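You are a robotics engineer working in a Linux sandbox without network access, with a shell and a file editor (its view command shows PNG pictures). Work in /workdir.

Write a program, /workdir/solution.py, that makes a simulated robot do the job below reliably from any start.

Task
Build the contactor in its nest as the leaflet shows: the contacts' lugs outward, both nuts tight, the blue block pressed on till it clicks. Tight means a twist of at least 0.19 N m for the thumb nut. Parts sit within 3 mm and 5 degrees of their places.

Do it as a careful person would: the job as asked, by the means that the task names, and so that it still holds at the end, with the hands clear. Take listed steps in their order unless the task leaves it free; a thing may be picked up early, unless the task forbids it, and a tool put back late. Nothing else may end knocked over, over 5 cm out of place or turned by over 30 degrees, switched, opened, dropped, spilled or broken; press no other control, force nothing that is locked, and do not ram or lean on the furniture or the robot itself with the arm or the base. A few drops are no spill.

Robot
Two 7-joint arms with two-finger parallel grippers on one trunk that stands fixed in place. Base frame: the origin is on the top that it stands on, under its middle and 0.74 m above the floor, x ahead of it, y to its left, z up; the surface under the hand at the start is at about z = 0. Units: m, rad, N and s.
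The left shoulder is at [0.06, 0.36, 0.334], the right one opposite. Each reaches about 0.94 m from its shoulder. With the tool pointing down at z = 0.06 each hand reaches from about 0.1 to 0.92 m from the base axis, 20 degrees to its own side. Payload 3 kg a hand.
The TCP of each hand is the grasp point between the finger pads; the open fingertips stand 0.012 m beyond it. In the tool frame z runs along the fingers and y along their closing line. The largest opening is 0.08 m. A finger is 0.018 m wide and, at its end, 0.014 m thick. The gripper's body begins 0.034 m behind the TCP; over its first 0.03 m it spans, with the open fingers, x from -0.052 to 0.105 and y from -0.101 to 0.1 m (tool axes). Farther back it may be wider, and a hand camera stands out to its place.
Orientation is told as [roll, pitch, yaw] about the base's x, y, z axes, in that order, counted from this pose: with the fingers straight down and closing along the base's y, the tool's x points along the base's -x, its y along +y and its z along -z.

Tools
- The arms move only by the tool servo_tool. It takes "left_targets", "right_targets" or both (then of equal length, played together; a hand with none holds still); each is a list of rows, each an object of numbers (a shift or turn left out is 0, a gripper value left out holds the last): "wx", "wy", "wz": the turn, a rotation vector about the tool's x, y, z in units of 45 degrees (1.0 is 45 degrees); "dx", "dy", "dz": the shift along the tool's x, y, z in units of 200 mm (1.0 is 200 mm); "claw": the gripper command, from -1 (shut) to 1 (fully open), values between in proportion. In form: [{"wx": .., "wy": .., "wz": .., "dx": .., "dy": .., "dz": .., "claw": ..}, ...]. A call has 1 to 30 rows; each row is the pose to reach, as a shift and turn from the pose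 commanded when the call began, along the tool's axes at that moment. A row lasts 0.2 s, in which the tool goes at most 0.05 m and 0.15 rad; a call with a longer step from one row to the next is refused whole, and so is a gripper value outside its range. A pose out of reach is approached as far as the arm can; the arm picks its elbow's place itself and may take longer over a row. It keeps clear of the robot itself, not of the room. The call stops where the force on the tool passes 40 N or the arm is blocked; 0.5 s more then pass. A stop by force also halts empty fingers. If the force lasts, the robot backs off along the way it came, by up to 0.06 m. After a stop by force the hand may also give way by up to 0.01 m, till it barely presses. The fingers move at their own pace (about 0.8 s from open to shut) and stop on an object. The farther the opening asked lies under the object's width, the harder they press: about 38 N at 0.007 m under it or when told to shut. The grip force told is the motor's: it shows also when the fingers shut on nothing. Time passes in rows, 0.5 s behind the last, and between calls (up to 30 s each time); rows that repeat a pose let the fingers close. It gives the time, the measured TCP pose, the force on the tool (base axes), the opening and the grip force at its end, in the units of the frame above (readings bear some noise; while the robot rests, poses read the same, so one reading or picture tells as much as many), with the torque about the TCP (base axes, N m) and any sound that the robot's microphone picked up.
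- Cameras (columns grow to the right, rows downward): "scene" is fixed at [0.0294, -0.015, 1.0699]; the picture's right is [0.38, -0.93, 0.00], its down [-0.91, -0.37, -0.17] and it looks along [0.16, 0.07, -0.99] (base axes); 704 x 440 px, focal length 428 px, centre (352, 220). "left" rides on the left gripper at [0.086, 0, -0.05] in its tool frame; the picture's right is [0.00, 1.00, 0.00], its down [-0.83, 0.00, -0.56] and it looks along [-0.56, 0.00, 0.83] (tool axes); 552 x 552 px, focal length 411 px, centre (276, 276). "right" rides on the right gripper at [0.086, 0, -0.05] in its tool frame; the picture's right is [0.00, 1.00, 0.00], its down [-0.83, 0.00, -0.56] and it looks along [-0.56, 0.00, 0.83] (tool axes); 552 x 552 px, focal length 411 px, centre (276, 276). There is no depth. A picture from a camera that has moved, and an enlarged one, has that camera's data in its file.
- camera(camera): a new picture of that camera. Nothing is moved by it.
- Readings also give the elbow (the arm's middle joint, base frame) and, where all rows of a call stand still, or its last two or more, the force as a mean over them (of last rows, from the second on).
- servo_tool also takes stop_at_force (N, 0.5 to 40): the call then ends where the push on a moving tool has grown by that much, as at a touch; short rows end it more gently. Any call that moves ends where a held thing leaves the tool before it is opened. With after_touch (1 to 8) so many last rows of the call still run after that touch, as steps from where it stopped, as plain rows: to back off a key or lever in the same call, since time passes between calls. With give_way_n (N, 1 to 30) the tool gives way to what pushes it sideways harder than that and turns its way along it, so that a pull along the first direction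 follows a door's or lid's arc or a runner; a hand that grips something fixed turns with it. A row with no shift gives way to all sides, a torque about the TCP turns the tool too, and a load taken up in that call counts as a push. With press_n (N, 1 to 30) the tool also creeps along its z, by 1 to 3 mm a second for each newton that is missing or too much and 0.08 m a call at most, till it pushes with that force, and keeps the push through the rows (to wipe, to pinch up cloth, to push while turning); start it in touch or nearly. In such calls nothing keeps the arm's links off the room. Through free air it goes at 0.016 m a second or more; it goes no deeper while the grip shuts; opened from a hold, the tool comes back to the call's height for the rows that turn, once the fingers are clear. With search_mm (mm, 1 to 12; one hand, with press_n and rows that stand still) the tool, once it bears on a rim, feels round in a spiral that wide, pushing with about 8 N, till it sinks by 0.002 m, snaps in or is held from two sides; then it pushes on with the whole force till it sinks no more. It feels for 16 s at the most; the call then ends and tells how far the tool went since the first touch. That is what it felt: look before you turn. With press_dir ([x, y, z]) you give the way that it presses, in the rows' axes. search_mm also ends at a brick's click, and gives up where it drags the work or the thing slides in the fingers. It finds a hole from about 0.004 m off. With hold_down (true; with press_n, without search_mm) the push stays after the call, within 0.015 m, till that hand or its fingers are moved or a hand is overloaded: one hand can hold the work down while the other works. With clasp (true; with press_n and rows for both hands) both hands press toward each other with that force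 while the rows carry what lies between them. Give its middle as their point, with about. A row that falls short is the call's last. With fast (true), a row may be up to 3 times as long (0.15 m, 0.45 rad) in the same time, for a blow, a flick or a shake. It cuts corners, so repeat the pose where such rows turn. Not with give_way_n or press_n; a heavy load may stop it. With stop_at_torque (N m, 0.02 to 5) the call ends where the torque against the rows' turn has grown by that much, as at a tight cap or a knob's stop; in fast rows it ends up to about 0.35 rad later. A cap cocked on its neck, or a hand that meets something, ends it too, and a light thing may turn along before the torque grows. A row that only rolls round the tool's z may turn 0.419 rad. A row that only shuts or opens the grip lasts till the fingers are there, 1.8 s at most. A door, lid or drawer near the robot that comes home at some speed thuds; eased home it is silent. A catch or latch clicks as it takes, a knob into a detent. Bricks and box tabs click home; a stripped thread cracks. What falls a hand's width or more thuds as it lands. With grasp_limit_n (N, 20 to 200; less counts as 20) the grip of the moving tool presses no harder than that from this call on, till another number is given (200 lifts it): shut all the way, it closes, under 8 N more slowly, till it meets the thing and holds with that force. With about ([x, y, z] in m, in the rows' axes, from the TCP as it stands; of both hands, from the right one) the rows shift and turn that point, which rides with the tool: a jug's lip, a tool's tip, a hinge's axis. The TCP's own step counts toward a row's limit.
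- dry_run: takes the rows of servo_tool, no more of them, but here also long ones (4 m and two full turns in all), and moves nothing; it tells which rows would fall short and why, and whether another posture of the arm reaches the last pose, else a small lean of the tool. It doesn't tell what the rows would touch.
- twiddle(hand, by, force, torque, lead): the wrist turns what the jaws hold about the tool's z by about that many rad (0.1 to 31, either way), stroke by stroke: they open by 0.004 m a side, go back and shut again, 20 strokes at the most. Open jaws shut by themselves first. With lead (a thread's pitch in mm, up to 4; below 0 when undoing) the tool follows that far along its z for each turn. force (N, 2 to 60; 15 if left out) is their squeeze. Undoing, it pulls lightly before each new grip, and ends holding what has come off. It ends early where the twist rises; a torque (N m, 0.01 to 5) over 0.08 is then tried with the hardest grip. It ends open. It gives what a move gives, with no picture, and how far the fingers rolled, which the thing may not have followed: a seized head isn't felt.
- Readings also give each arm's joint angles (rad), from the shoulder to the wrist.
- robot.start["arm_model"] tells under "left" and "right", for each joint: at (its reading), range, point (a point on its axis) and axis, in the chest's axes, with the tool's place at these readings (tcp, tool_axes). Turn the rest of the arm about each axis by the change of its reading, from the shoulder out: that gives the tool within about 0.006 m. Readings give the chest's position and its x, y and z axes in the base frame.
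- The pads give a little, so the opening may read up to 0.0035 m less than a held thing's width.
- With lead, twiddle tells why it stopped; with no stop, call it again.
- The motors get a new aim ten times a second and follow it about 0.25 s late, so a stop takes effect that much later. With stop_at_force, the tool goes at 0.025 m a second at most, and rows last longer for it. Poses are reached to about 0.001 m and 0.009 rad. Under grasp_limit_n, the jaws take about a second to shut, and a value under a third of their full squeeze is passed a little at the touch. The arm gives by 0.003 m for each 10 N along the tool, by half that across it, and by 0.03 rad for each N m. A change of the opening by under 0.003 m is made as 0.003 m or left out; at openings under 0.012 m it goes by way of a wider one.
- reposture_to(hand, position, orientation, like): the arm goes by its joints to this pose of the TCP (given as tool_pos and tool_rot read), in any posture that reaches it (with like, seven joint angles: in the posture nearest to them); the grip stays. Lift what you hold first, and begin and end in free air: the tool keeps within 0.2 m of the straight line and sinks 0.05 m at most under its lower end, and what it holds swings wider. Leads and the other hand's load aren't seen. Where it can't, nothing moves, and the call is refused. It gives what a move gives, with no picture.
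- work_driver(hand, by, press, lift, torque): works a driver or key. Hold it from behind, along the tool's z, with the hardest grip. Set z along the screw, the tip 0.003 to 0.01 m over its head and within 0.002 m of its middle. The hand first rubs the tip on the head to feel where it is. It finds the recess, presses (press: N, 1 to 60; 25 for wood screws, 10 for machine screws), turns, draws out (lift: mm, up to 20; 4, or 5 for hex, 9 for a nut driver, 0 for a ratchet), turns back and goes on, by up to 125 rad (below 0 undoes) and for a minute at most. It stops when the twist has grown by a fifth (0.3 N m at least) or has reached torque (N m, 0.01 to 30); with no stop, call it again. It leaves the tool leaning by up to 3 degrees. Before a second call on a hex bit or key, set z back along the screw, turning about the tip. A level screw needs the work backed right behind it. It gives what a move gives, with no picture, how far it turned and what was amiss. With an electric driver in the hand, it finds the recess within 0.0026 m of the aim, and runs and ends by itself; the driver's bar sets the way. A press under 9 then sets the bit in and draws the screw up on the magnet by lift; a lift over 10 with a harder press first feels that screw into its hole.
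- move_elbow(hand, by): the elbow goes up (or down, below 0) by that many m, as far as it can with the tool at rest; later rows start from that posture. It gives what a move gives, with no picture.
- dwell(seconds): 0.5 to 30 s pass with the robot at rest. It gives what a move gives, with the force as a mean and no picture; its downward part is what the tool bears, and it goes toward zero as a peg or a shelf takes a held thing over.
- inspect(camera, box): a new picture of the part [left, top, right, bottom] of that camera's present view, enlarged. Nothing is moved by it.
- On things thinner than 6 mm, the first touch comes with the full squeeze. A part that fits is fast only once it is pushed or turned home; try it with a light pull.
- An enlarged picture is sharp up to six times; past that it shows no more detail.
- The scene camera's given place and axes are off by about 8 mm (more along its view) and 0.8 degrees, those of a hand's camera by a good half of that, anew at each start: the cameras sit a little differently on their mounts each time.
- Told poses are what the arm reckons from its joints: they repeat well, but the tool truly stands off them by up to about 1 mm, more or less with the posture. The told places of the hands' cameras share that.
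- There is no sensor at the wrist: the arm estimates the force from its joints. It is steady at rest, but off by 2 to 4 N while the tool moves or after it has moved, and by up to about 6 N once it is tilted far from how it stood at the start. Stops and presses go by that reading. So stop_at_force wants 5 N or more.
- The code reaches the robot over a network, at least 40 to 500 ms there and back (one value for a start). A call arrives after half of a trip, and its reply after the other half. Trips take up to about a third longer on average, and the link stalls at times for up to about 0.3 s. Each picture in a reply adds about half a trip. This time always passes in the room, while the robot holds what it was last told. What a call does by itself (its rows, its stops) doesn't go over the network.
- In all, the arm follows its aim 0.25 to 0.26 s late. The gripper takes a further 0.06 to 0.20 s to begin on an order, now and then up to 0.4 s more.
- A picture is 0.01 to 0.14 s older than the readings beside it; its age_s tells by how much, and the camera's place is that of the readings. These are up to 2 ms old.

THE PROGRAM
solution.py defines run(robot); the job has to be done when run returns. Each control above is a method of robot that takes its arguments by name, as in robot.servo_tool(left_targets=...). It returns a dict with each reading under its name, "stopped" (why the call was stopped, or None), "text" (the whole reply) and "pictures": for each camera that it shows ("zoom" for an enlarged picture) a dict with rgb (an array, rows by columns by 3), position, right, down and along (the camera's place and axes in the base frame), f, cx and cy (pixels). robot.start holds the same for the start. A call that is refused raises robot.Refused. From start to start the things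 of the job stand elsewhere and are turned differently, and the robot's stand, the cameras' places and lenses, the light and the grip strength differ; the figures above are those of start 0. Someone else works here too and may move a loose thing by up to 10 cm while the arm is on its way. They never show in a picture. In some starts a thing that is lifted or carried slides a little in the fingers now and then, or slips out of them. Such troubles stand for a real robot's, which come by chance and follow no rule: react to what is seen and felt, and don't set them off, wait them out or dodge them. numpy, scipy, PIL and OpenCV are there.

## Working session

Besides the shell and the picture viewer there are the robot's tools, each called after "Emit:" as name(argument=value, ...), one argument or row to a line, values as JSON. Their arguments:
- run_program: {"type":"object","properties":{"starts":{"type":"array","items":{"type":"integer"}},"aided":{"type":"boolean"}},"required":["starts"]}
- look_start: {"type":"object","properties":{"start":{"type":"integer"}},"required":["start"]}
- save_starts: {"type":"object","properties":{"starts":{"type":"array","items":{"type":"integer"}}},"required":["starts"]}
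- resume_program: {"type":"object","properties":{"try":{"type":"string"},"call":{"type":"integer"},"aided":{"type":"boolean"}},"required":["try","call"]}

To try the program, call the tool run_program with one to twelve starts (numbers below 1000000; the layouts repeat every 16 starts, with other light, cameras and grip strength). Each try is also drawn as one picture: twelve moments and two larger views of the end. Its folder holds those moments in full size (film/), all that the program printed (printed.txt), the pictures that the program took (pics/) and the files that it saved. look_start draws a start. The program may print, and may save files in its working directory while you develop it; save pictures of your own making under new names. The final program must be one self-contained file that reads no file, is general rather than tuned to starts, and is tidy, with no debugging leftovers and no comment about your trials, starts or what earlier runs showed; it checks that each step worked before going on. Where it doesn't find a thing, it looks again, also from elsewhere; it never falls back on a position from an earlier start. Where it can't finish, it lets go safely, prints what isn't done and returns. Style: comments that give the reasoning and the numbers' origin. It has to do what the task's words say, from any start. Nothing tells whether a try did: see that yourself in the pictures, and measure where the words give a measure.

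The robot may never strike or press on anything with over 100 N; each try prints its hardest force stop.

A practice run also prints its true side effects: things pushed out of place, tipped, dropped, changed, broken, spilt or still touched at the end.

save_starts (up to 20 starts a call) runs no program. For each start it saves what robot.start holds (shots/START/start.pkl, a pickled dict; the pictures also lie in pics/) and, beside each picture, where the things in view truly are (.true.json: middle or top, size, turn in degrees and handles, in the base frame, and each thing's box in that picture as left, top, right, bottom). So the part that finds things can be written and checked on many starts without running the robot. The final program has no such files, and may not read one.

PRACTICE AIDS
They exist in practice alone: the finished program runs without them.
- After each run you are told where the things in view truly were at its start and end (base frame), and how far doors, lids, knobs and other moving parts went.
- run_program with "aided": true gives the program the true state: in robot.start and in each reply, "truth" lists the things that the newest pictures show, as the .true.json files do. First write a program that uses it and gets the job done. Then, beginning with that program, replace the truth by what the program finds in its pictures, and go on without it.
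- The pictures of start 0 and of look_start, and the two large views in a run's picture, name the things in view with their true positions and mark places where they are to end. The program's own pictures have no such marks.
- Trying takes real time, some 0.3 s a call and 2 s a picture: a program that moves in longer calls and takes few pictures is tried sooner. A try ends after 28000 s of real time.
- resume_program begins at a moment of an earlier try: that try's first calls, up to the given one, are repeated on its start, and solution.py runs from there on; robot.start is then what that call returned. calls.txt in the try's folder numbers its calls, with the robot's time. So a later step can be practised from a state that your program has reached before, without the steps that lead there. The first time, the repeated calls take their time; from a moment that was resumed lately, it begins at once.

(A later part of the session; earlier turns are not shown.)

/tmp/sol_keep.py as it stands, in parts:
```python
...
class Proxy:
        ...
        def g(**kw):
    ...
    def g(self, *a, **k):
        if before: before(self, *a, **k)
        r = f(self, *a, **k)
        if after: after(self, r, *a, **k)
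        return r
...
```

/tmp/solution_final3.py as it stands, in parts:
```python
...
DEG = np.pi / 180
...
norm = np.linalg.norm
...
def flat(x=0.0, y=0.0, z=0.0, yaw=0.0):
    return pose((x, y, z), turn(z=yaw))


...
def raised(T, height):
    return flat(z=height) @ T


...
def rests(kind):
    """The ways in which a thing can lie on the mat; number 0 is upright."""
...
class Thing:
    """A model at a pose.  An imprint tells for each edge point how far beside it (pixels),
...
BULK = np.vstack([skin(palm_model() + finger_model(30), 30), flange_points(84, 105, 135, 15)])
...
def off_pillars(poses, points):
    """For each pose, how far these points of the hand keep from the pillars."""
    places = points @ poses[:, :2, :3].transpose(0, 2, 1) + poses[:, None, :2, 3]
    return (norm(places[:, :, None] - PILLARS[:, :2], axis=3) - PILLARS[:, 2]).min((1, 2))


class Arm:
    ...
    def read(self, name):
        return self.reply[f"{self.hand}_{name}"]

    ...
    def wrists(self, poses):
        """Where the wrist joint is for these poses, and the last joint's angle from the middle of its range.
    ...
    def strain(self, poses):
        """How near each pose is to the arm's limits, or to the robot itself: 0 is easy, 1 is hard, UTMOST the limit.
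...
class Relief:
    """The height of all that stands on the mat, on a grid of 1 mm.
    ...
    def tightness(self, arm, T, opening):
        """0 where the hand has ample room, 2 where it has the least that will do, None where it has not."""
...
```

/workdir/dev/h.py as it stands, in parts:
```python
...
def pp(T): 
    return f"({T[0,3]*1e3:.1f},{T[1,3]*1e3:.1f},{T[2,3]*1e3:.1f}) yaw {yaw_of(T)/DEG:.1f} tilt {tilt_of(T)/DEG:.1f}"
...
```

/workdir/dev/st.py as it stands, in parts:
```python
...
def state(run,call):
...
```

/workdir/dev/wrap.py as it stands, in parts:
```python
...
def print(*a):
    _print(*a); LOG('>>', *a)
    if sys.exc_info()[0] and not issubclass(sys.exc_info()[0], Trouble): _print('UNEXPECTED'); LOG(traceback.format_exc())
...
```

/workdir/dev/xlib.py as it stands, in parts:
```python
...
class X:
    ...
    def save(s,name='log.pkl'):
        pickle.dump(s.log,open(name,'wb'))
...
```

```bash
cd /workdir && sed -n 295,445p runs/053_start123/calls.txt | awk '{printf "%s:%s:%s  ", $1,$2,$4}'; echo; cat dev/wrap.py; cat dev/opt.py; cat dev/opt_res.py
```

```text
295:524.2:dry_run  296:524.6:dry_run  297:525.0:dry_run  298:525.4:dry_run  299:531.4:servo_tool  300:531.8:inspect  301:532.4:inspect  302:533.0:inspect  303:533.6:inspect  304:535.5:dry_run  305:536.0:dry_run  306:541.9:servo_tool  307:543.8:servo_tool  308:544.9:reposture_to  309:545.3:dry_run  310:545.7:dry_run  311:546.1:dry_run  312:546.5:dry_run  313:546.9:dry_run  314:547.4:dry_run  315:547.8:dry_run  316:548.2:dry_run  317:548.6:dry_run  318:549.0:dry_run  319:554.9:servo_tool  320:555.3:inspect  321:555.9:inspect  322:556.5:inspect  323:557.2:inspect  324:559.0:dry_run  325:559.4:dry_run  326:565.3:servo_tool  327:567.2:servo_tool  328:568.4:reposture_to  329:568.8:dry_run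  330:569.2:dry_run  331:569.6:dry_run  332:570.0:dry_run  333:576.0:servo_tool  334:577.9:servo_tool  335:578.3:inspect  336:578.9:inspect  337:579.5:inspect  338:580.1:inspect  339:581.9:dry_run  340:582.3:dry_run  341:588.2:servo_tool  342:590.2:servo_tool  343:591.3:reposture_to  344:591.7:dry_run  345:592.1:dry_run  346:592.5:dry_run  347:592.9:dry_run  348:598.9:servo_tool  349:600.8:servo_tool  350:601.1:inspect  351:601.8:inspect  352:602.4:inspect  353:603.0:inspect  354:604.7:dry_run  355:605.2:dry_run  356:611.1:servo_tool  357:613.0:servo_tool  358:614.1:reposture_to  359:614.5:dry_run  360:614.9:dry_run  361:615.3:dry_run  362:615.8:dry_run  363:621.7:servo_tool  364:623.6:servo_tool  365:624.0:inspect  366:624.6:inspect  367:625.2:inspect  368:625.8:inspect  369:627.6:dry_run  370:628.0:dry_run  371:634.0:servo_tool  372:635.0:reposture_to  373:635.5:dry_run  374:635.9:dry_run  375:636.3:dry_run  376:636.7:dry_run  377:642.6:servo_tool  378:644.6:servo_tool  379:645.0:inspect  380:645.6:inspect  381:646.2:inspect  382:646.8:inspect  383:648.5:dry_run  384:649.0:dry_run  385:654.9:servo_tool  386:656.0:reposture_to  387:656.5:dry_run  388:656.9:dry_run  389:657.3:dry_run  390:657.7:dry_run  391:663.6:servo_tool  392:664.0:inspect  393:664.6:inspect  394:665.3:inspect  395:665.9:inspect  396:667.2:dry_run  397:673.1:servo_tool  398:675.0:servo_tool  399:676.1:reposture_to  


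# ======================= DEV WRAPPER (not part of the final program) =======================
import pickle, time, traceback, os, sys
DEV = dict(resume=None, stop=None)
class Proxy:
    def __init__(s, r): s._r = r; s.n = 0; s.start = r.start; s.Refused = r.Refused; s.pics = 2
    def __getattr__(s, k):
        f = getattr(s._r, k)
        def g(**kw):
            s.n += 1
            r = f(**kw)
            if k in ('camera', 'inspect'): s.pics += 1
            if r.get('stopped'): LOG(f'   [{k} stopped: {r["stopped"][:400 if "limit" in r["stopped"] else 90]}]')
            for key in r:
                if 'sound' in key.lower() or 'hear' in key.lower(): LOG('   [sound]', key, r[key])
            if k == 'servo_tool' and 'out of reach' in r['text']: LOG('   [reach]', [l for l in r['text'].splitlines() if 'out of reach' in l][0][40:200])
            if k == 'dry_run':
                bad = [v for kk, v in r.items() if 'fall short' in kk]
                if bad: LOG('   [dry]', str(bad[0])[:95])
            return r
        return g
P = None; _log = None; REC = []
def LOG(*a):
    _log.write(f'{P.n:4d} ' + ' '.join(str(x) for x in a) + '\n'); _log.flush()
_print = print
def print(*a):
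    _print(*a); LOG('>>', *a)
    if sys.exc_info()[0] and not issubclass(sys.exc_info()[0], Trouble): _print('UNEXPECTED'); LOG(traceback.format_exc())
def f6(T): return ' '.join(f'{v:.1f}' for v in untwist(T) / spread(1, 1, 1, 1, 1, 1))
def p3(T): return f'({T[0,3]*1e3:.0f},{T[1,3]*1e3:.0f},{T[2,3]*1e3:.0f}) {yaw_of(T)/DEG:.0f}d' + (f' tilt {tilt_of(T)/DEG:.0f}' if tilt_of(T) > 0.03 else '')
def hook(cls, name, after=None, before=None):
    f = getattr(cls, name)
    def g(self, *a, **k):
        if before: before(self, *a, **k)
        r = f(self, *a, **k)
        if after: after(self, r, *a, **k)
        return r
    setattr(cls, name, g)
def rec(job, view, extra=(), tag=''):
    REC.append(dict(call=view.call, pic=view.pic, hand=view.arm.hand, T=view.T, tag=tag, opening=view.arm.opening, fingers=view.fingers[0].T,
                    things=[(t.kind, t.T) for t in [*extra, *job.fixed, *job.loose]], n=len(extra)))
def _v(arm, view, *a): view.call = P.n; view.pic = P.pics
hook(Arm, 'view', _v)
hook(Bench, 'gauge', lambda j, r, arm: LOG('gauge', arm.hand, f6(arm.mount), 'frame', f6(j.frame.T), 'nest', f6(inv(j.frame.T) @ j.nest.T)))
hook(Bench, 'take_stock', lambda j, r: LOG('stock', 'leaflet', p3(j.leaflet.T), 'missing', dict(j.missing()), len(j.loose), [(t.kind, p3(t.T)) for t in j.loose]))
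def _n0(j, view, *a): j._before = list(j.loose)
def _n1(j, r, view, *a):
    for t in j._before:
        if t not in j.loose: LOG('   gone', t.kind, p3(t.T), 'pic', view.pic)
    for t in j.loose:
        if t not in j._before: LOG('   new', t.kind, p3(t.T), 'rest', t.rest(), 'pic', view.pic)
    rec(j, view, tag='note')
hook(Bench, 'note', _n1, _n0)
_imp = imprint_of
def imprint_of(view, part, others):
    LOG('   took', f6(inv(view.arm.seen(view)) @ part.T @ JOB.plan.grip.T), 'z %.1f sup %.2f open %.1f pic %d' % (part.T[2, 3] * 1e3, support(view, part, others), view.arm.opening, view.pic)); rec(JOB, view, [part], 'held')
    return _imp(view, part, others)
def _held(j, part, view):
    LOG('   held', f6(j.inside @ j.plan.grip.T), 'sup %.2f open %.1f pic %d' % (support(view, part, j.assembly), view.arm.opening, view.pic)); rec(j, view, [part], 'held')
hook(Job, 'held', _held)
hook(Bench, 'register', lambda j, r, view, held=(): (rec(j, view, held, 'reg'), setattr(j, '_sup', r), r < 0.6 and LOG('   poor reg %.2f pic %d' % (r, view.pic))))
hook(Job, 'compare', lambda j, r, plan: LOG('      off', f6(inv(r[2] @ j.inside) @ r[1] @ j.inside), 'frame sup %.2f' % j._sup, 'F', plan.arm.read('wrist_force')))
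hook(Job, 'approach', before=lambda j, p: LOG('PICK', p.part.kind, p.arm.hand, p3(p.part.T), 'w', p.grip.width, 'hand', p3(p.part.T @ p.grip.T), '->',
     p3(inv(j.frame.T) @ p.target) if p.drop is not None else 'MAT ' + p3(p.target), 'drop', p.drop, 'rest', p.part.rest(), p.grip.rest))
def checkpoint(j, *a):
    if j.plan: return
    state = dict(arms=[{k: v for k, v in a.__dict__.items() if k != 'robot'} for a in j.arms], 
                 **{k: [{kk: vv for kk, vv in t.__dict__.items() if kk != 'shape'} for t in (getattr(j, k) if k in ('loose', 'placed') else [getattr(j, k)])] for k in ('frame', 'nest', 'leaflet', 'loose', 'placed')})
    for a in state['arms']: a['reply'] = {k: v for k, v in a['reply'].items() if k != 'pictures'}
    os.makedirs('state', exist_ok=True); pickle.dump(state, open(f'state/{P.n}.pkl', 'wb')); LOG('checkpoint', 'cpu %.0f' % time.process_time())
    if DEV['stop'] and DEV['stop'](j): raise SystemExit
hook(Job, 'next_plan', before=checkpoint)
def _sits(j, r, plan, view, heights):
    T = max(r, key=rating_of)[1] if len(heights) > 5 else r[0][1]
    LOG('   SITS', plan.part.kind, f6(inv(plan.target) @ T), 'sup', *('%.2f' % s for s, _ in r), 'pic', view.pic); rec(j, view, [Thing(plan.part.kind, T)], 'sits')
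_cal = calibrated
def calibrated(views, stand):
    r = _cal(views, stand); LOG('   calibrated', len(views), *('%.2f' % support(v, stand) for v in views)); return r
hook(Job, 'sight', lambda j, r, view, part: r or LOG('   not sighted', part.kind, 'pic', view.pic))
hook(Job, 'sitting', _sits)
hook(Job, 'lower', lambda j, r, plan, goal: LOG('   left %.1f' % (r * 1e3)))
hook(Arm, 'servo', lambda a, r, poses, *k, **kw: (r == 'it fell short' or not r and a.miss(a.aim) > 3.5 and not kw.get('press_n')) and LOG('   short', f6(inv(poses[-1]) @ a.told()), 'at', p3(a.told()), a.read('joint angles')))
hook(Job, 'recover', before=lambda j: LOG('RECOVER at', p3(j.plan.arm.aim), 'gripping', j.gripping()))
hook(Bench, 'reconsider', lambda j, r, view, part: LOG('   reconsider', part.kind, 'rest', part.rest(), 'pic', view.pic))
hook(Arm, 'screw', lambda a, r, *k: LOG('   screw', k, r, a.reply.get('fingers rolled'), 'z %.1f' % (a.aim[2, 3] * 1e3)))
_fp = find_propped
def find_propped(views, kind, point, known):
    t = time.process_time(); s, part = r = _fp(views, kind, point, known)
    LOG('   HUNT', kind, np.round(point * 1e3), 'sup %.2f' % s, part and p3(part.T), part and 'rest %d slant %.0f' % (part.rest(), tilt_of(part.stance()) / DEG), 'pics', [v.pic for v in views], 'cpu %.0f' % (time.process_time() - t))
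    for v in views: rec(JOB, v, [part], 'hunt'); REC[-1].update(kind=kind, point=point, group=views[0].pic, sure=s)
    pickle.dump(REC, open('rec.pkl', 'wb'))
    return r
def restore(j, state):
    for a, d in zip(j.arms, state['arms']): a.__dict__.update(d)
    def thing(d):
        t = Thing(d['kind'], d['T']); t.__dict__.update(d); return t
    for k in ('frame', 'nest', 'leaflet'): setattr(j, k, thing(state[k][0]))
    for k in ('loose', 'placed'): setattr(j, k, [thing(d) for d in state[k]])
def run(robot):
    global P, _log, JOB
    P = Proxy(robot); _log = open('dev.log', 'w'); t0 = time.time()
    if DEV['resume']:
        P.start = pickle.load(open('/workdir/shots/0/start.pkl', 'rb'))
    job = JOB = Job(P)
    if DEV['resume']: restore(job, pickle.load(open(DEV['resume'], 'rb'))); job.take_stock = lambda: None
    try:
        try: job.work(); print('BUILT')
        except Trouble as t: print('NOT FINISHED', t)
        job.withdraw()
    except SystemExit: pass
    except Exception: print(''.join(l for l in traceback.format_exc().splitlines(True)[-14:] if '~~' not in l and 'f(self' not in l and ', in g' not in l))
    pickle.dump(REC, open('rec.pkl', 'wb')); LOG('END real %.0f cpu %.0f' % (time.time() - t0, time.process_time()))
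hook(Arm, 'grope', lambda a, r: LOG('   GROPE', a.reply['time'], str(a.reply['stopped'])[20:90], a.read('wrist_force'), {k: v for k, v in a.reply.items() if 'since' in k or 'touch' in k}))


DEV['resume']='/workdir/runs/044_start92/state/330.pkl'
DEV['stop']=lambda j: len(j.placed)>5
_mg=Job.measure_grip; _moved=[]
def _mg2(j, plan):
    if plan.drop is None: _moved.append(1)
    elif not _moved: raise Trouble('test: not seen')
    return _mg(j, plan)
Job.measure_grip=_mg2
```

```bash
cd /workdir && cat src/50_arm.py && cat dev/h.py dev/st.py
```

```text
# -------------------------------------------------------------------- arms
# The hand's frame is the tool's, turned over so that z points up the hand.  An
# upright hand is then flat(x, y, z, yaw), and yaw tells where its camera is.

# The camera's pose on the hand, as the robot's description gives it.
CAMERA = pose((0.086, 0, 0.05), turn(y=34.28 * DEG) @ np.array([[0, -1, 0], [-1, 0, 0], [0, 0, -1]]))
ROW_NAMES = ("dx", "dy", "dz", "wx", "wy", "wz")
ROW_UNITS = np.array([0.2, -0.2, -0.2, 45 * DEG, -45 * DEG, -45 * DEG])
WIDE = 80       # the jaws' largest opening; all openings are in mm
# The force reading is off by up to 4 N in motion, so a lighter touch would be a false alarm.
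TOUCH = 6
# The arms' feet and the camera's post, as x, y and the radius within which the robot lets no part of a hand come.
PILLARS = np.array([(0.06, 0.36, 0.097), (0.06, -0.36, 0.097), (0, 0, 0.024)])
# From this height an arm may go by its joints: the hand then sinks up to 0.05 m, and the leaflet is 0.27 m high.
ALOFT = 0.4
UTMOST = 1.05                               # the strain past which a pose is not worth a dry run
SHARES = np.linspace(0, 1, 41)[:, None]     # the stages of a way, from its start to its end
# Points all over the hand: a few to keep off the pillars, and many (without the fingers) to keep off the things.
BULK = np.vstack([skin(palm_model() + finger_model(30), 30), flange_points(84, 105, 135, 15)])
PALM = np.vstack([skin(palm_model(), 8), flange_points(84, 105, 125, 10), flange_points(110, 135, 250, 10)])


@lru_cache(None)
def finger_shape(opening):
    """What the fingers hide in a picture; a little bulkier than they are."""
    return Shape(finger_model(opening, 1.5), 50)


def between(start, goal, stride=0.047, swing=0.14):
    """Poses on the straight way to goal, no farther apart than a row may go."""
    step = untwist(inv(start) @ goal)
    count = max(1, int(np.ceil(max(norm(step[:3]) / stride, norm(step[3:]) / swing))))
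    return [start @ twist(step * (i + 1) / count) for i in range(count)]


def off_pillars(poses, points):
    """For each pose, how far these points of the hand keep from the pillars."""
    places = points @ poses[:, :2, :3].transpose(0, 2, 1) + poses[:, None, :2, 3]
    return (norm(places[:, :, None] - PILLARS[:, :2], axis=3) - PILLARS[:, 2]).min((1, 2))


class Arm:
    def __init__(self, robot, hand):
        self.robot, self.hand, self.side = robot, hand, 1 if hand == "left" else -1
        self.reply = robot.start
        self.shoulder = np.add(robot.start["chest position"], robot.start["arm_model"][hand]["point"][1])
        self.aim = self.told()          # the pose last commanded, from which rows count
        self.mount = np.eye(4)          # how the camera truly sits, against how it is told to
        self.slack = np.eye(4)          # what the last look at the frame said the told pose is off by
        # High over its own side: out of the other arm's way, and of its camera's.
        self.home = flat(0.4, 0.38 * self.side, 0.68, np.pi)
        self.parked = False
        self.sounds = []                # what the microphone has picked up since it was last cleared
        self.gains = 1.0
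        self.gains = white_balance(self.view(robot.start["pictures"][hand]))

    def read(self, name):
        return self.reply[f"{self.hand}_{name}"]

    def told(self):
        axes = Rotation.from_euler("xyz", self.read("tool_rot")).as_matrix() @ turn(z=np.pi)
        return pose(self.read("tool_pos"), axes)

    @property
    def opening(self):
        return self.read("opening") / MM

    def steps(self, poses):
        """Shifts and turns from the present aim; a turn counts on past half a circle, as the robot takes it."""
        steps = [np.zeros(6)]
        for T in poses:
            step = untwist(inv(self.aim) @ T)
            other = np.r_[step[:3], step[3:] - 2 * np.pi * unit(step[3:])]
            steps.append(min(step, other, key=lambda choice: norm(choice - steps[-1])))
        return np.array(steps)

    def rows(self, poses, opening=None):
        """The fingers wait for three rows, as a way begins by rising clear."""
        rows = [dict(zip(ROW_NAMES, step.tolist())) for step in self.steps(poses)[1:] / ROW_UNITS]
        if opening is not None:
            for row in rows[min(3, len(rows) - 1):]:
                row["claw"] = float(np.clip(2 * opening / WIDE - 1, -1, 1))
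        return {f"{self.hand}_targets": rows}

    def call(self, tool, **arguments):
        try:
            self.reply = getattr(self.robot, tool)(**arguments)
        except self.robot.Refused as refusal:
            raise Trouble(f"the {self.hand} arm refused {tool}: {refusal}") from refusal

    def servo(self, poses, opening=None, **options):
        """Plays rows; gives why they were stopped, or None."""
        self.call("servo_tool", **self.rows(poses, opening), **options)
        self.parked = False
        self.sounds.append(str(self.reply.get("heard")))
        stopped, short = self.reply["stopped"], "out of reach" in self.reply["text"]
        self.aim = self.told() if stopped or short else poses[-1]
        if short and not stopped and self.miss(poses[-1]) > 5:
            raise OutOfReach(f"the {self.hand} arm fell short of its aim")
        return stopped

    def miss(self, T):
        """How far the hand is off a pose, in mm; 0.6 degrees count as one."""
        step = untwist(inv(T) @ self.told())
        return max(norm(step[:3]) / MM, norm(step[3:]) / (0.6 * DEG))

    def move(self, waypoints, opening=None, stride=0.047, **options):
        poses = [T for a, b in zip([self.aim, *waypoints], waypoints) for T in between(a, b, stride)]
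        poses.append(poses[-1])         # a row to settle in, as a picture often follows
        while poses:
            # A call takes 30 rows; far from its first pose their turns grow, and one over 0.15 rad is refused.
            fitting = norm(np.diff(self.steps(poses[:30])[:, 3:], axis=0), axis=1) < 0.149
            count = int(np.cumprod(fitting).sum())
            stopped, poses = self.servo(poses[:count], opening, **options), poses[count:]
            if stopped:
                raise Trouble(f"the {self.hand} arm stopped on its way: {stopped}")
        if self.miss(self.aim) > 1.7:       # it lags where a joint has far to go
            self.servo([self.aim] * 5)

    def eased(self, goal, drifts):
        """Where the robot itself is in the way of a goal, moves it away by the least of these drifts that will do."""
        if off_pillars(goal[None], BULK)[0] >= 0.08:
            return goal
        place = goal[:2, 3]
        away = unit(place - min(PILLARS[:, :2], key=lambda pillar: norm(place - pillar)))
        goals = (flat(*drift * MM * away) @ goal for drift in (0, *drifts))
        return next((T for T in goals if self.can(between(self.aim, T, 0.02))), goal)

    def rise(self, height, stride=0.047):
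        self.move([self.eased(raised(self.aim, height), (12, 25, 50))], stride=stride)

    def feel(self, goal, stride=1.6 * MM, force=TOUCH):
        """Goes slowly to goal, or till it touches something; gives why it stopped, or None."""
        poses = between(self.aim, goal, stride, 0.04)
        return first(self.servo(poses[i:i + 30], stop_at_force=force) for i in range(0, len(poses), 30))

    def corrected(self, now, wanted):
        """The aim that takes the hand from where it is seen to where it is wanted.

        The motors' aims lie on a grid of 1 mm and half a degree, so only whole steps tell truly.
        """
        shift = np.round((wanted[:3, 3] - now[:3, 3]) / MM) * MM
        swing = np.round(untwist(wanted @ inv(now))[3:] / (0.5 * DEG)) * 0.5 * DEG
        return pose(self.aim[:3, 3] + shift, turn(*swing) @ self.aim[:3, :3])

    def grip(self, opening):
        return self.servo([self.aim], opening)

    def push(self, force):
        """Presses down, and eases off again by as much as the arm gave: 0.3 mm for each newton."""
        resting = self.read("wrist_force")[2]
        self.servo([self.aim] * 15, press_n=force)
        self.aim = self.told()
        self.servo([raised(self.aim, max(0.0, self.read("wrist_force")[2] - resting) * 0.3 * MM)] * 3)
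        self.aim = self.told()

    def clicked(self):
        return any(word in sound for sound in self.sounds for word in ("snap", "click"))

    def grope(self):
        """Feels round for the way on, with a light push, where a held part bears on a rim."""
        self.servo([self.aim] * 3, press_n=8, search_mm=2)
        self.aim = self.told()

    def screw(self, angle, torque, squeeze):
        """Turns a nut on an M5 stud (pitch 0.8 mm); says whether the twist rose to this torque."""
        self.call("twiddle", hand=self.hand, by=angle, force=squeeze, torque=torque, lead=np.copysign(0.8, angle))
        self.aim = self.told()
        return "rose to the torque" in str(self.reply["stopped"])

    def can(self, poses, opening=None):
        """Asks the robot whether the arm can follow these poses without meeting its limits or itself."""
        try:
            return f"{self.hand} hand would fall short" not in self.robot.dry_run(**self.rows(poses, opening))
        except self.robot.Refused:
            return False

    def unwind(self):
        """Takes the arm home by its joints, to its plain posture, so that its elbow cannot drift from job to job."""
        if self.aim[2, 3] < ALOFT - 0.01:
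            self.rise(ALOFT - self.aim[2, 3])
        self.call("reposture_to", hand=self.hand, position=self.home[:3, 3].tolist(), orientation=[0, 0, 0],
                  like=[-0.03, -0.45, 0, 1.6, 0, 1.99, -0.05])
        self.aim, self.parked = self.told(), True

    def view(self, picture):
        view = View(picture, self.mount, self.gains)
        view.arm = self
        view.fingers = [Thing("fingers", self.seen(view), shape=finger_shape(round(self.opening)))]
        return view

    def seen(self, view):
        """The hand's pose in a view; the camera's pose is told more steadily than the tool's."""
        return view.T @ inv(CAMERA @ self.mount)

    def look(self):
        return self.view(self.robot.camera(camera=self.hand)["pictures"][self.hand])

    def look_closely(self):
        """The whole view at twice the size, put together from its enlarged quarters."""
        tiles = [[self.robot.inspect(camera=self.hand, box=[x, y, x + 276, y + 276])["pictures"]["zoom"]
                  for x in (0, 276)] for y in (0, 276)]
        return self.view({**tiles[0][0], "rgb": np.vstack([np.hstack([tile["rgb"] for tile in row]) for row in tiles])})

    def wrists(self, poses):
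        """Where the wrist joint is for these poses, and the last joint's angle from the middle of its range.

        By the arm's model the joint is 0.207 m up the hand and 0.088 m to its side.
        """
        ahead, up, place = poses[:, :3, 0], poses[:, :3, 2], poses[:, :3, 3]
        inward = unit(np.cross(up, np.cross(self.shoulder - place, up)))
        roll = self.side * np.arctan2((np.cross(inward, ahead) * up).sum(1), (inward * ahead).sum(1))
        return place + 0.207 * up + 0.088 * inward, wrap(roll + 0.785)

    def undersides(self, poses):
        """Points 70 mm under the middle of the wrist and of the forearm, which bulges some 80 mm to its side."""
        wrists = self.wrists(poses)[0]
        upward = unit(self.shoulder + (0, 0, 0.35) - wrists)
        across = unit(np.cross(poses[:, :3, 2], wrists - poses[:, :3, 3]))
        middles = np.array([wrists + a * across + b * upward for a in span(2, 0.04) for b in (0, 0.06, 0.12)])
        return middles - (0, 0, 0.07)

    def strain(self, poses):
        """How near each pose is to the arm's limits, or to the robot itself: 0 is easy, 1 is hard, UTMOST the limit.

        By the arm's model the wrist is 0.19 to 0.72 m from the shoulder, and rolls 2.86 rad either way.
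        """
        poses = np.array(poses)
        wrists, roll = self.wrists(poses)
        stretch = abs(norm(wrists - self.shoulder, axis=1) - 0.456) / 0.25
        # The robot keeps a forearm 75 mm from the post's axis.
        forearms = wrists[:, :2] + SHARES[::2, None] * (self.shoulder - wrists)[:, :2]
        room = np.minimum(off_pillars(poses, BULK), norm(forearms, axis=2).min(0) - 0.075)
        return np.max([stretch, abs(roll) / 2.75, 1 - room / 0.2 + 0.05 * (room < 0)], axis=0)


# dev helper: loads the current sources
import glob,sys,pickle,json,time,os
sys.path.insert(0,'/workdir/dev')
for _f in sorted(glob.glob('/workdir/src/*.py')): exec(compile(open(_f).read(),_f,'exec'))
from sheet import sheet,gam
from PIL import Image
np.set_printoptions(precision=3,suppress=True,linewidth=200)
def loadpic(path):
    p=json.load(open(path[:-4]+'.json')); p['rgb']=np.array(Image.open(path).convert('RGB')); return p
def draw(view,things,others=(),im=None,k=1,col=(255,0,255)):
    if im is None: im=cv2.resize(gam(view.rgb,0.7),None,fx=k,fy=k,interpolation=cv2.INTER_CUBIC)
    for t in things:
        keep=view.visible(t,[*things,*others])
        if len(keep):
            px=view.measure(t,keep,1)[1]
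            for p in ((px+0.5)*k-0.5).round().astype(int):
                if 0<=p[0]<im.shape[1] and 0<=p[1]<im.shape[0]: im[p[1],p[0]]=col
    return im
def pp(T): 
    return f"({T[0,3]*1e3:.1f},{T[1,3]*1e3:.1f},{T[2,3]*1e3:.1f}) yaw {yaw_of(T)/DEG:.1f} tilt {tilt_of(T)/DEG:.1f}"
def recview(run,r):
    fs=sorted(glob.glob(f'{run}/pics/*.png'),key=lambda f:int(os.path.basename(f).split('_')[0]))
    v=View(loadpic(fs[r['pic']-(0 if glob.glob(f'{run}/pics/000_scene.png') else 2)])); v.T=r['T']
    v.fingers=[Thing('fingers',r['fingers'],None,finger_shape(round(r['opening'])))]; return v
def f6(T): return ' '.join(f'{v:.1f}' for v in untwist(T) / spread(1, 1, 1, 1, 1, 1))
# loads a checkpoint into a Job without a robot
exec(open('/workdir/dev/h.py').read())
class Fake:
    class Refused(Exception): pass
    start=pickle.load(open('/workdir/shots/0/start.pkl','rb'))
def state(run,call):
    j=Job(Fake()); s=pickle.load(open(f'/workdir/runs/{run}/state/{call}.pkl','rb'))
    for a,d in zip(j.arms,s['arms']): a.__dict__.update(d)
    def thing(d):
        t=Thing(d['kind'],d['T']); t.__dict__.update(d); return t
    for k in ('frame','nest','leaflet'): setattr(j,k,thing(s[k][0]))
    for k in ('loose','placed'): setattr(j,k,[thing(d) for d in s[k]])
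    return j
```

```bash
cd /workdir && python3 - <<'E'
from PIL import Image
n=['312_left','317_left','323_left','326_zoom','327_zoom','328_zoom','329_zoom','305_left']
W=400
im=Image.new('RGB',(W*4,W*2))
for i,k in enumerate(n):
    im.paste(Image.open(f'runs/053_start123/pics/{k}.png').resize((W,W)),(i%4*W,i//4*W))
im.save('view/a.png')
E
```

```text
(no output)
```

View /workdir/view/a.png

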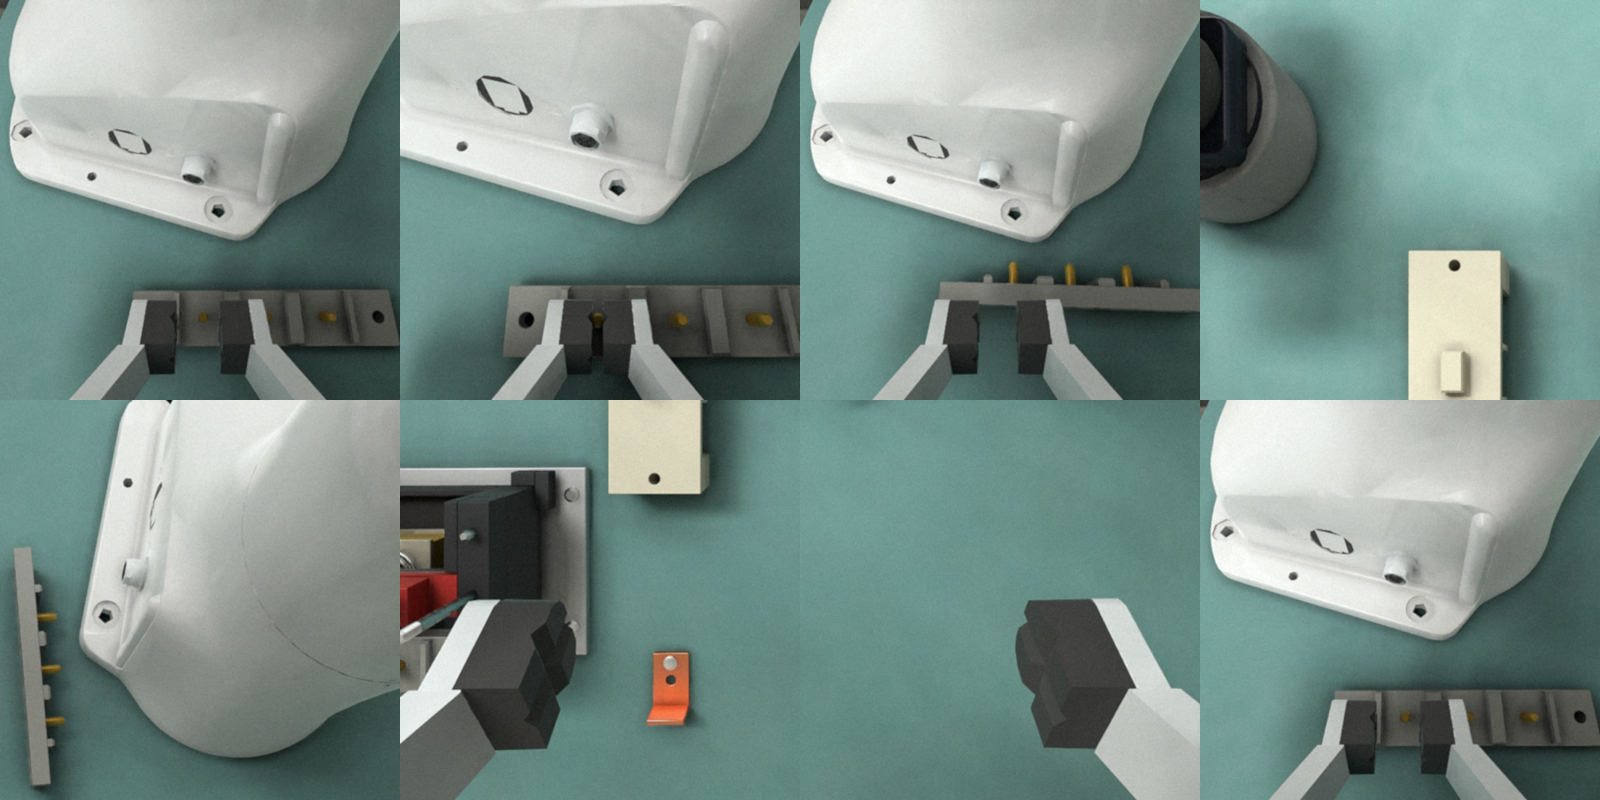

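```bash
cd /workdir && ls -d runs/*start{11,27,43,59,107} 2>/dev/null; for d in runs/*start{11,27,43,59,107}; do [ -d $d/state ] && echo $d $(ls $d/state | sort -n | tr '\n' ' '); done 2>/dev/null | tail -5; cat src/20_models.py | sed -n 1,200p | grep -n "def palm_model" -A22; grep -n "def finger_model" -A22 src/20_models.py; grep -n "def flange_points" -A10 src/*.py; grep -n '"rail"' -A8 src/20_models.py | head -40; grep -n "plinth" -A4 src/20_models.py
```

```text
runs/027_start11
runs/032_start27
runs/033_start11
runs/038_start43
runs/043_start59
runs/047_start107
runs/027_start11 63.pkl 90.pkl 115.pkl 133.pkl 156.pkl 177.pkl 200.pkl 225.pkl 244.pkl 266.pkl 289.pkl 300.pkl 329.pkl 361.pkl 384.pkl 405.pkl 415.pkl 444.pkl 470.pkl 490.pkl 517.pkl 544.pkl 569.pkl 593.pkl 614.pkl 654.pkl 678.pkl 724.pkl
runs/033_start11 59.pkl 78.pkl 96.pkl 114.pkl 135.pkl 156.pkl 178.pkl 204.pkl 223.pkl 247.pkl 268.pkl 301.pkl 331.pkl 349.pkl 356.pkl 366.pkl 385.pkl 407.pkl 427.pkl 452.pkl 470.pkl 482.pkl 507.pkl 528.pkl 548.pkl 573.pkl 599.pkl 620.pkl 647.pkl 668.pkl 698.pkl 732.pkl 751.pkl 808.pkl
runs/032_start27 61.pkl 80.pkl 102.pkl 126.pkl 144.pkl 166.pkl 187.pkl 210.pkl 236.pkl 255.pkl 277.pkl 299.pkl 328.pkl 352.pkl 382.pkl 413.pkl 435.pkl 469.pkl 492.pkl 520.pkl 543.pkl 568.pkl 591.pkl 625.pkl 648.pkl 688.pkl
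runs/038_start43 61.pkl 82.pkl 101.pkl 119.pkl 137.pkl 159.pkl 180.pkl 202.pkl 228.pkl 257.pkl 285.pkl 306.pkl 333.pkl 362.pkl 388.pkl 415.pkl 435.pkl 463.pkl 486.pkl 509.pkl 534.pkl 573.pkl 610.pkl 633.pkl 668.pkl
runs/043_start59 61.pkl 66.pkl 89.pkl 109.pkl 127.pkl 150.pkl 176.pkl 202.pkl 226.pkl 247.pkl 275.pkl 305.pkl 326.pkl 347.pkl 374.pkl 400.pkl 424.pkl 447.pkl 469.pkl 492.pkl 515.pkl 542.pkl 570.pkl 605.pkl 629.pkl 668.pkl
208:def finger_model(opening, extra=0.0):
209-    """Both fingers in the hand's frame: origin at the TCP, z up the hand, x toward the camera."""
210-    def rim(side, width, thickness, z):
211-        near, far = opening / 2, opening / 2 + thickness + extra
212-        ends = (near, far, far, near) if side > 0 else (-far, -near, -near, -far)
213-        return [(i * (width / 2 + extra), y, z) for i, y in zip((1, 1, -1, -1), ends)]
214-    return [prism(rim(s, *low), rim(s, *high)) for s in BOTH
215-            for low, high in (((18, 14.5, -12), (22, 26, 21)), ((22, 26, 21), (22, 26, 34)))]
216-
217-
218-def palm_model():
219-    """The gripper's body, its cable box, and the camera with its bracket."""
220-    return [box(0, 0, 40, 200, 34, 50, (54, 204)), box(0, 0, 54, 204, 50, 105), box(-41, 0, 22, 28, 44, 83),
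221-            box(44, 0, 34, 20, 76, 100), box(70, 0, 18, 20, 68, 90), box(93, 0, 30, 28, 49, 84)]
222-
223-
224-def flange_points(diameter, z0, z1, spacing):
225-    """Points round the arm's last links, over the gripper."""
226-    count = int(np.pi * diameter / spacing)
227-    return np.vstack([circle(0, 0, diameter, z, count) for z in np.arange(z0, z1 + 1, spacing)]) * MM
228-
229-
src/20_models.py:224:def flange_points(diameter, z0, z1, spacing):
src/20_models.py-225-    """Points round the arm's last links, over the gripper."""
src/20_models.py-226-    count = int(np.pi * diameter / spacing)
src/20_models.py-227-    return np.vstack([circle(0, 0, diameter, z, count) for z in np.arange(z0, z1 + 1, spacing)]) * MM
src/20_models.py-228-
src/20_models.py-229-
203:def plinth_model():
204-    """The foot of the camera's post, which stands on the base frame's origin."""
205-    return [prism(circle(0, 0, 97, 0, 16), circle(0, 0, 97, 45, 16)), box(0, 0, 64, 64, 45, 61)]
206-
207-
```

```bash
cd /workdir && cat src/25_shapes.py
```

```text
SHAPES = {"frame": Shape(frame_model(), 2.5), "nest": Shape(nest_model(), 3),
          "stand": Shape(frame_model() + nest_model(), 3),
          "leaflet": Shape(leaflet_model(), 5), "plinth": Shape(plinth_model(), 5),
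          "coil": Shape(coil_model()), "spring": Shape(spring_model()), "carrier": Shape(carrier_model()),
          "rail": Shape(rail_model()), "contact": Shape(contact_model(), 1), "bridge": Shape(bridge_model(), 1),
          "chute": Shape(chute_model()), "nut": Shape(nut_model(), 1), "block": Shape(block_model())}

# The turn after which a thing looks the same again, in degrees; round things have none.
PERIODS = {"stand": 180, "leaflet": 180, "coil": 90, "spring": 0, "carrier": 180, "rail": 180,
           "contact": 360, "bridge": 180, "chute": 180, "nut": 0, "block": 180}

# Typical colours once grey is balanced out, as log(red / green) and log(blue / green).
TINTS = {"stand": (0, 0), "coil": (0.09, -0.17), "spring": (-0.06, 0), "carrier": (1.0, -0.02), "rail": (0, 0),
         "contact": (0.5, -0.32), "bridge": (0.54, -0.32), "chute": (0.04, -0.09), "nut": (0.24, -0.82),
         "block": (-0.31, 0.38), "mat": (-0.28, -0.01)}

# A part that has fallen lies turned about its x or its y axis.  For each such axis: the angles at
# which it can rest (degrees), a point where it can be pinched along that axis, and its width there.
X, Y = np.eye(3)[:2]
FALLS = {
    "coil": [(X, (90,), (0, 0, 14), 40)],
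    "spring": [(X, (90,), (0, 0, 7), 31.6)],
    "carrier": [(X, (90,), (0, 0, 25), 73.8)],
    "rail": [(X, (90,), (0, 0, 26), 65)],
    "contact": [(X, (90, 207), (0, -12, 5), 20.8), (Y, (90,), (0, -16.5, 14), 2.9), (-Y, (90,), (0, -16.5, 14), 2.9)],
    "bridge": [(Y, (90, 180), (0, 0, 5), 45.8), (X, (90,), (0, 0, 5), 15.8)],
    "chute": [(X, (90,), (0, 0, 44), 22)],
    "nut": [(X, (90, 180), (0, 0, 9), 24.4)],
    "block": [(X, (90, 180), (0, 0, 13), 39.8), (Y, (90,), (0, 0, 13), 32)],
}
# T is the part's pose over its spot on the mat; a turn back about the axis leads to the rest numbered back.
Rest = namedtuple("Rest", "T axis point width back")


def grounded(kind, axes):
    """The pose of a part that is turned like this, with its middle over the origin and its lowest corner on the mat."""
    shape = SHAPES[kind]
    return pose((*-axes[:2] @ shape.middle, -(np.vstack(shape.hulls) @ axes[2]).min()), axes)


@lru_cache(None)
def rests(kind):
    """The ways in which a thing can lie on the mat; number 0 is upright."""
    found = [Rest(np.eye(4), None, None, None, 0)]
    for axis, angles, point, width in FALLS.get(kind, ()):
        for i, angle in enumerate(angles):
            T = grounded(kind, turn(*axis * angle * DEG))
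            found.append(Rest(T, axis, carry(T, np.array(point) * MM) / MM, width, len(found) - 1 if i else 0))
    return found
```

```bash
cd /workdir && grep -n "def rail_model" -A10 src/20_models.py && grep -n "^class Thing" -A75 src/*.py | cut -d- -f3- | head -100; cat > dev/t_foot.py <<'E'
exec(open('/workdir/dev/st.py').read())
j=state('043_start59',176)
print([(t.kind,pp(t.T)) for t in j.placed]); print([(t.kind,pp(t.T)) for t in j.loose])
for sgn in (0,180):
    T=flat(0.082,0.242,0,(4+sgn)*DEG)@rests('rail')[1].T
    print(sgn,T[:3,2])
    if T[1,2]>0: break
part=Thing('rail',T)
alone=Relief([*j.fixed,part])
for name,ch in (('grips',grips),('all',all_grips)):
    G=ch(part); print(name,len(G))
    for arm in j.arms:
        H=np.array([T@g.T for g in G])
        st=np.maximum(arm.strain(H),arm.strain(raised(H,0.045)))
        for i in np.argsort(st)[:12]:
            w,roll=arm.wrists(H[i:i+1])
            print(arm.hand,'%.3f'%st[i],pp(H[i]),'w %.1f'%G[i].width,'pill %.3f'%off_pillars(H[i:i+1],BULK)[0],'wr %.2f roll %.2f'%(norm(w[0]-arm.shoulder),roll[0]),alone.tightness(arm,H[i],G[i].opening))
E
python3 dev/t_foot.py
```

```text
145:def rail_model():
146-    pieces = [box(0, 0, 131.9, 25.9, 0, 9.9)]
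147-    for s in BOTH:
148-        pieces += [hoop(s * 58, 0, 6.1, 9.9), box(s * 15, 0, 6.3, 25.6, 9.9, 13.9),
149-                   box(s * 43.1, 0, 2.5, 25.6, 9.9, 13.9)]
150-    return pieces + [piece for x in (-30, 0, 30) for piece in pin(x, 0, 9.9, 22)]
151-
152-
153-def contact_model():
154-    """The origin is in the bore; the lug stands at -y, the silver pad lies at +y."""
155-    return [box(0, -1, 20.8, 33.9, 0, 2.9), box(0, -16.5, 20.8, 2.9, 2.9, 18.9),
src/30_vision.py:3:class Thing:
    """A model at a pose.  An imprint tells for each edge point how far beside it (pixels),
    and how clearly, an earlier picture from the same side showed its edge."""

    def __init__(self, kind, T, imprint=None, shape=None):
        self.kind, self.T, self.imprint, self.shape = kind, T, imprint, shape or SHAPES[kind]

    def corners(self):
        return carry(self.T, np.vstack(self.shape.hulls))

    def top(self):
        return self.corners()[:, 2].max()

    def middle(self):
        return carry(self.T, self.shape.middle)

    def rest(self):
        return int(np.argmax([rest.T[2, :3] @ self.T[2, :3] for rest in rests(self.kind)]))

    def stance(self):
        """Its pose against the nearest way of lying on the mat: level, and at height 0, if it does lie so."""
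        return self.T @ inv(rests(self.kind)[self.rest()].T)

    def askew(self):
        return tilt_of(self.stance()) > 5 * DEG

    def propped(self):
        """Whether it lies on or against another thing, and not flat on the mat."""
        return self.askew() or self.corners()[:, 2].min() > 2.5 * MM

    def freedom(self, slide, rise, spin):
        """The spread of its pose as it lies on the mat: it may slide and spin, but hardly rise or tilt."""
        up = abs(self.T[2, :3])
        spin *= bool(PERIODS[self.kind] or up[2] < 0.9)
        return spread(*(slide + (rise - slide) * up), *(spin * up))


class View:
    """A picture, the camera's pose as told, and (T) its pose as best known."""

    def __init__(self, picture, mount=np.eye(4), gains=1.0):
        axes = np.array([picture["right"], picture["down"], picture["along"]]).T
        self.told = pose(picture["position"], Rotation.from_matrix(axes).as_matrix())
        self.T = self.told @ mount
        self.rgb, self.gains, self.f = picture["rgb"], gains, picture["f"]
        self.centre = np.array([picture["cx"], picture["cy"]]) - 0.5
        self.size = np.array(self.rgb.shape[1::-1])
        self.fingers, self.accounted = [], None
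        # The root lifts the edges of the black frame; the blur calms the grain.
        self.image = cv2.GaussianBlur(np.sqrt(self.rgb.astype(np.float32) / 255), (0, 0), 0.9)

    @cached_property
    def tint(self):
        rgb = cv2.GaussianBlur(np.float32(self.rgb * self.gains), (0, 0), 1) + 6
        return np.log(rgb[..., ::2] / rgb[..., 1:2])

    @cached_property
    def grain(self):
        """The edges' directions, as doubled angles, so that it does not matter which side is the brighter."""
        dx, dy = (cv2.Sobel(self.image, cv2.CV_32F, *order, scale=0.25) for order in ((1, 0), (0, 1)))
        field = np.dstack([(dx * dx - dy * dy).sum(2), (2 * dx * dy).sum(2)])
        return field / ((dx * dx + dy * dy).sum(2, keepdims=True) + 0.04 ** 2)

    @cached_property
    def solid(self):
        """1 where the picture does not show the mat.  Shade and glare pale its green, but keep the hue."""
        green = (self.tint[..., 0] < -0.12) & (abs(self.tint[..., 1]) < 0.2)
        mat = np.median(self.tint[green], 0) if green.any() else np.array(TINTS["mat"])
        depth, hue = self.tint @ mat / (mat @ mat), self.tint @ (mat[1], -mat[0]) / norm(mat)
        odd = np.float32(np.hypot((depth - 1) / 0.55, hue / 0.14))
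        # A strong colour bleeds onto the mat beside it: there the outline is taken at half its strength.
        bled = (odd < 0.45 * cv2.dilate(odd, disc(3))) & (cv2.erode(odd, disc(3)) < 1)
        mask = np.uint8((odd > 1) & ~bled)
        # Bores, and the spring's inside, count as part of the thing round them.
        mask = cv2.morphologyEx(mask, cv2.MORPH_CLOSE, np.ones((3, 3), np.uint8))
        for outline in cv2.findContours(mask, cv2.RETR_LIST, cv2.CHAIN_APPROX_SIMPLE)[0]:
[('coil', '(249.1,-2.5,11.9) yaw 0.1 tilt 0.4')]
[('bridge', '(212.4,-181.6,0.0) yaw 50.9 tilt 0.0'), ('block', '(267.5,-136.7,-0.0) yaw 84.4 tilt 0.0'), ('contact', '(395.6,-378.7,0.0) yaw 136.7 tilt 0.0'), ('contact', '(434.9,-277.1,-0.0) yaw 97.3 tilt 0.0'), ('contact', '(271.2,-192.6,-0.0) yaw -162.0 tilt 0.0'), ('nut', '(253.7,-447.6,0.0) yaw 0.0 tilt 0.0'), ('rail', '(265.8,201.5,-0.0) yaw 67.2 tilt 0.0'), ('contact', '(123.5,-42.0,-0.0) yaw 25.3 tilt 0.0'), ('rail', '(73.1,223.3,-0.0) yaw 6.1 tilt 0.0'), ('bridge', '(295.9,-263.1,-0.0) yaw 28.6 tilt 0.0'), ('bridge', '(204.7,-283.2,0.0) yaw 56.8 tilt 0.0'), ('carrier', '(389.7,330.8,0.0) yaw 70.4 tilt 0.0'), ('spring', '(396.3,-68.8,0.0) yaw 0.0 tilt 0.0'), ('contact', '(360.6,-178.7,0.0) yaw -0.8 tilt 0.0'), ('nut', '(360.4,-120.5,0.0) yaw 0.0 tilt 0.0'), ('chute', '(360.2,140.6,0.1) yaw 89.9 tilt 0.0'), ('contact', '(139.2,-119.5,-0.0) yaw 90.2 tilt 0.0')]
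0 [ 0.07  -0.998  0.   ]
180 [-0.07   0.998  0.   ]
grips 2
left 1.527 (80.6,262.0,19.8) yaw 94.0 tilt 30.0 w 65.0 pill -0.095 wr 0.12 roll -2.16 2
left 1.545 (80.5,264.1,19.6) yaw -86.0 tilt 50.0 w 65.0 pill -0.097 wr 0.11 roll 0.86 1
right 1.527 (80.6,262.0,19.8) yaw 94.0 tilt 30.0 w 65.0 pill -0.095 wr 0.66 roll -2.45 2
right 1.533 (80.5,264.1,19.6) yaw -86.0 tilt 50.0 w 65.0 pill -0.097 wr 0.73 roll 0.69 1
all 372
left 0.977 (147.7,241.5,27.0) yaw -176.1 tilt 60.0 w 9.9 pill 0.005 wr 0.27 roll 1.17 2
left 0.977 (147.7,241.5,28.8) yaw -176.1 tilt 60.0 w 9.9 pill 0.005 wr 0.27 roll 1.17 1
left 0.993 (147.4,241.5,21.4) yaw -176.1 tilt 55.0 w 9.9 pill 0.001 wr 0.26 roll 1.18 2
left 0.993 (147.4,241.5,24.3) yaw -176.1 tilt 55.0 w 9.9 pill 0.001 wr 0.25 roll 1.18 1
left 0.993 (147.4,241.5,29.3) yaw -176.1 tilt 55.0 w 9.9 pill 0.001 wr 0.25 roll 1.18 0
left 1.068 (146.8,241.5,17.2) yaw -176.1 tilt 48.0 w 9.9 pill -0.004 wr 0.23 roll 1.19 1
left 1.068 (146.8,241.5,19.7) yaw -176.1 tilt 48.0 w 9.9 pill -0.004 wr 0.23 roll 1.19 0
left 1.068 (146.8,241.5,24.7) yaw -176.1 tilt 48.0 w 9.9 pill -0.004 wr 0.23 roll 1.20 0
left 1.068 (146.8,241.5,29.7) yaw -176.1 tilt 48.0 w 9.9 pill -0.004 wr 0.23 roll 1.20 0
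left 1.068 (146.8,241.5,34.7) yaw -176.1 tilt 48.0 w 9.9 pill -0.004 wr 0.22 roll 1.21 0
left 1.098 (146.0,241.4,17.5) yaw -176.0 tilt 40.0 w 9.9 pill -0.010 wr 0.20 roll 1.23 0
left 1.098 (146.0,241.4,20.0) yaw -176.0 tilt 40.0 w 9.9 pill -0.010 wr 0.20 roll 1.23 0
right 0.977 (147.7,241.5,27.0) yaw -176.1 tilt 60.0 w 9.9 pill 0.005 wr 0.61 roll 1.85 2
right 0.977 (147.7,241.5,28.8) yaw -176.1 tilt 60.0 w 9.9 pill 0.005 wr 0.61 roll 1.85 1
right 0.993 (147.4,241.5,21.4) yaw -176.1 tilt 55.0 w 9.9 pill 0.001 wr 0.61 roll 1.85 2
right 0.993 (147.4,241.5,24.3) yaw -176.1 tilt 55.0 w 9.9 pill 0.001 wr 0.61 roll 1.85 1
right 0.993 (147.4,241.5,29.3) yaw -176.1 tilt 55.0 w 9.9 pill 0.001 wr 0.60 roll 1.86 0
right 1.068 (146.8,241.5,17.2) yaw -176.1 tilt 48.0 w 9.9 pill -0.004 wr 0.59 roll 1.86 1
right 1.068 (146.8,241.5,19.7) yaw -176.1 tilt 48.0 w 9.9 pill -0.004 wr 0.59 roll 1.86 0
right 1.068 (146.8,241.5,24.7) yaw -176.1 tilt 48.0 w 9.9 pill -0.004 wr 0.59 roll 1.87 0
right 1.068 (146.8,241.5,29.7) yaw -176.1 tilt 48.0 w 9.9 pill -0.004 wr 0.59 roll 1.87 0
right 1.068 (146.8,241.5,34.7) yaw -176.1 tilt 48.0 w 9.9 pill -0.004 wr 0.59 roll 1.88 0
right 1.098 (146.0,241.4,17.5) yaw -176.0 tilt 40.0 w 9.9 pill -0.010 wr 0.58 roll 1.89 0
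right 1.098 (146.0,241.4,20.0) yaw -176.0 tilt 40.0 w 9.9 pill -0.010 wr 0.58 roll 1.89 0
```

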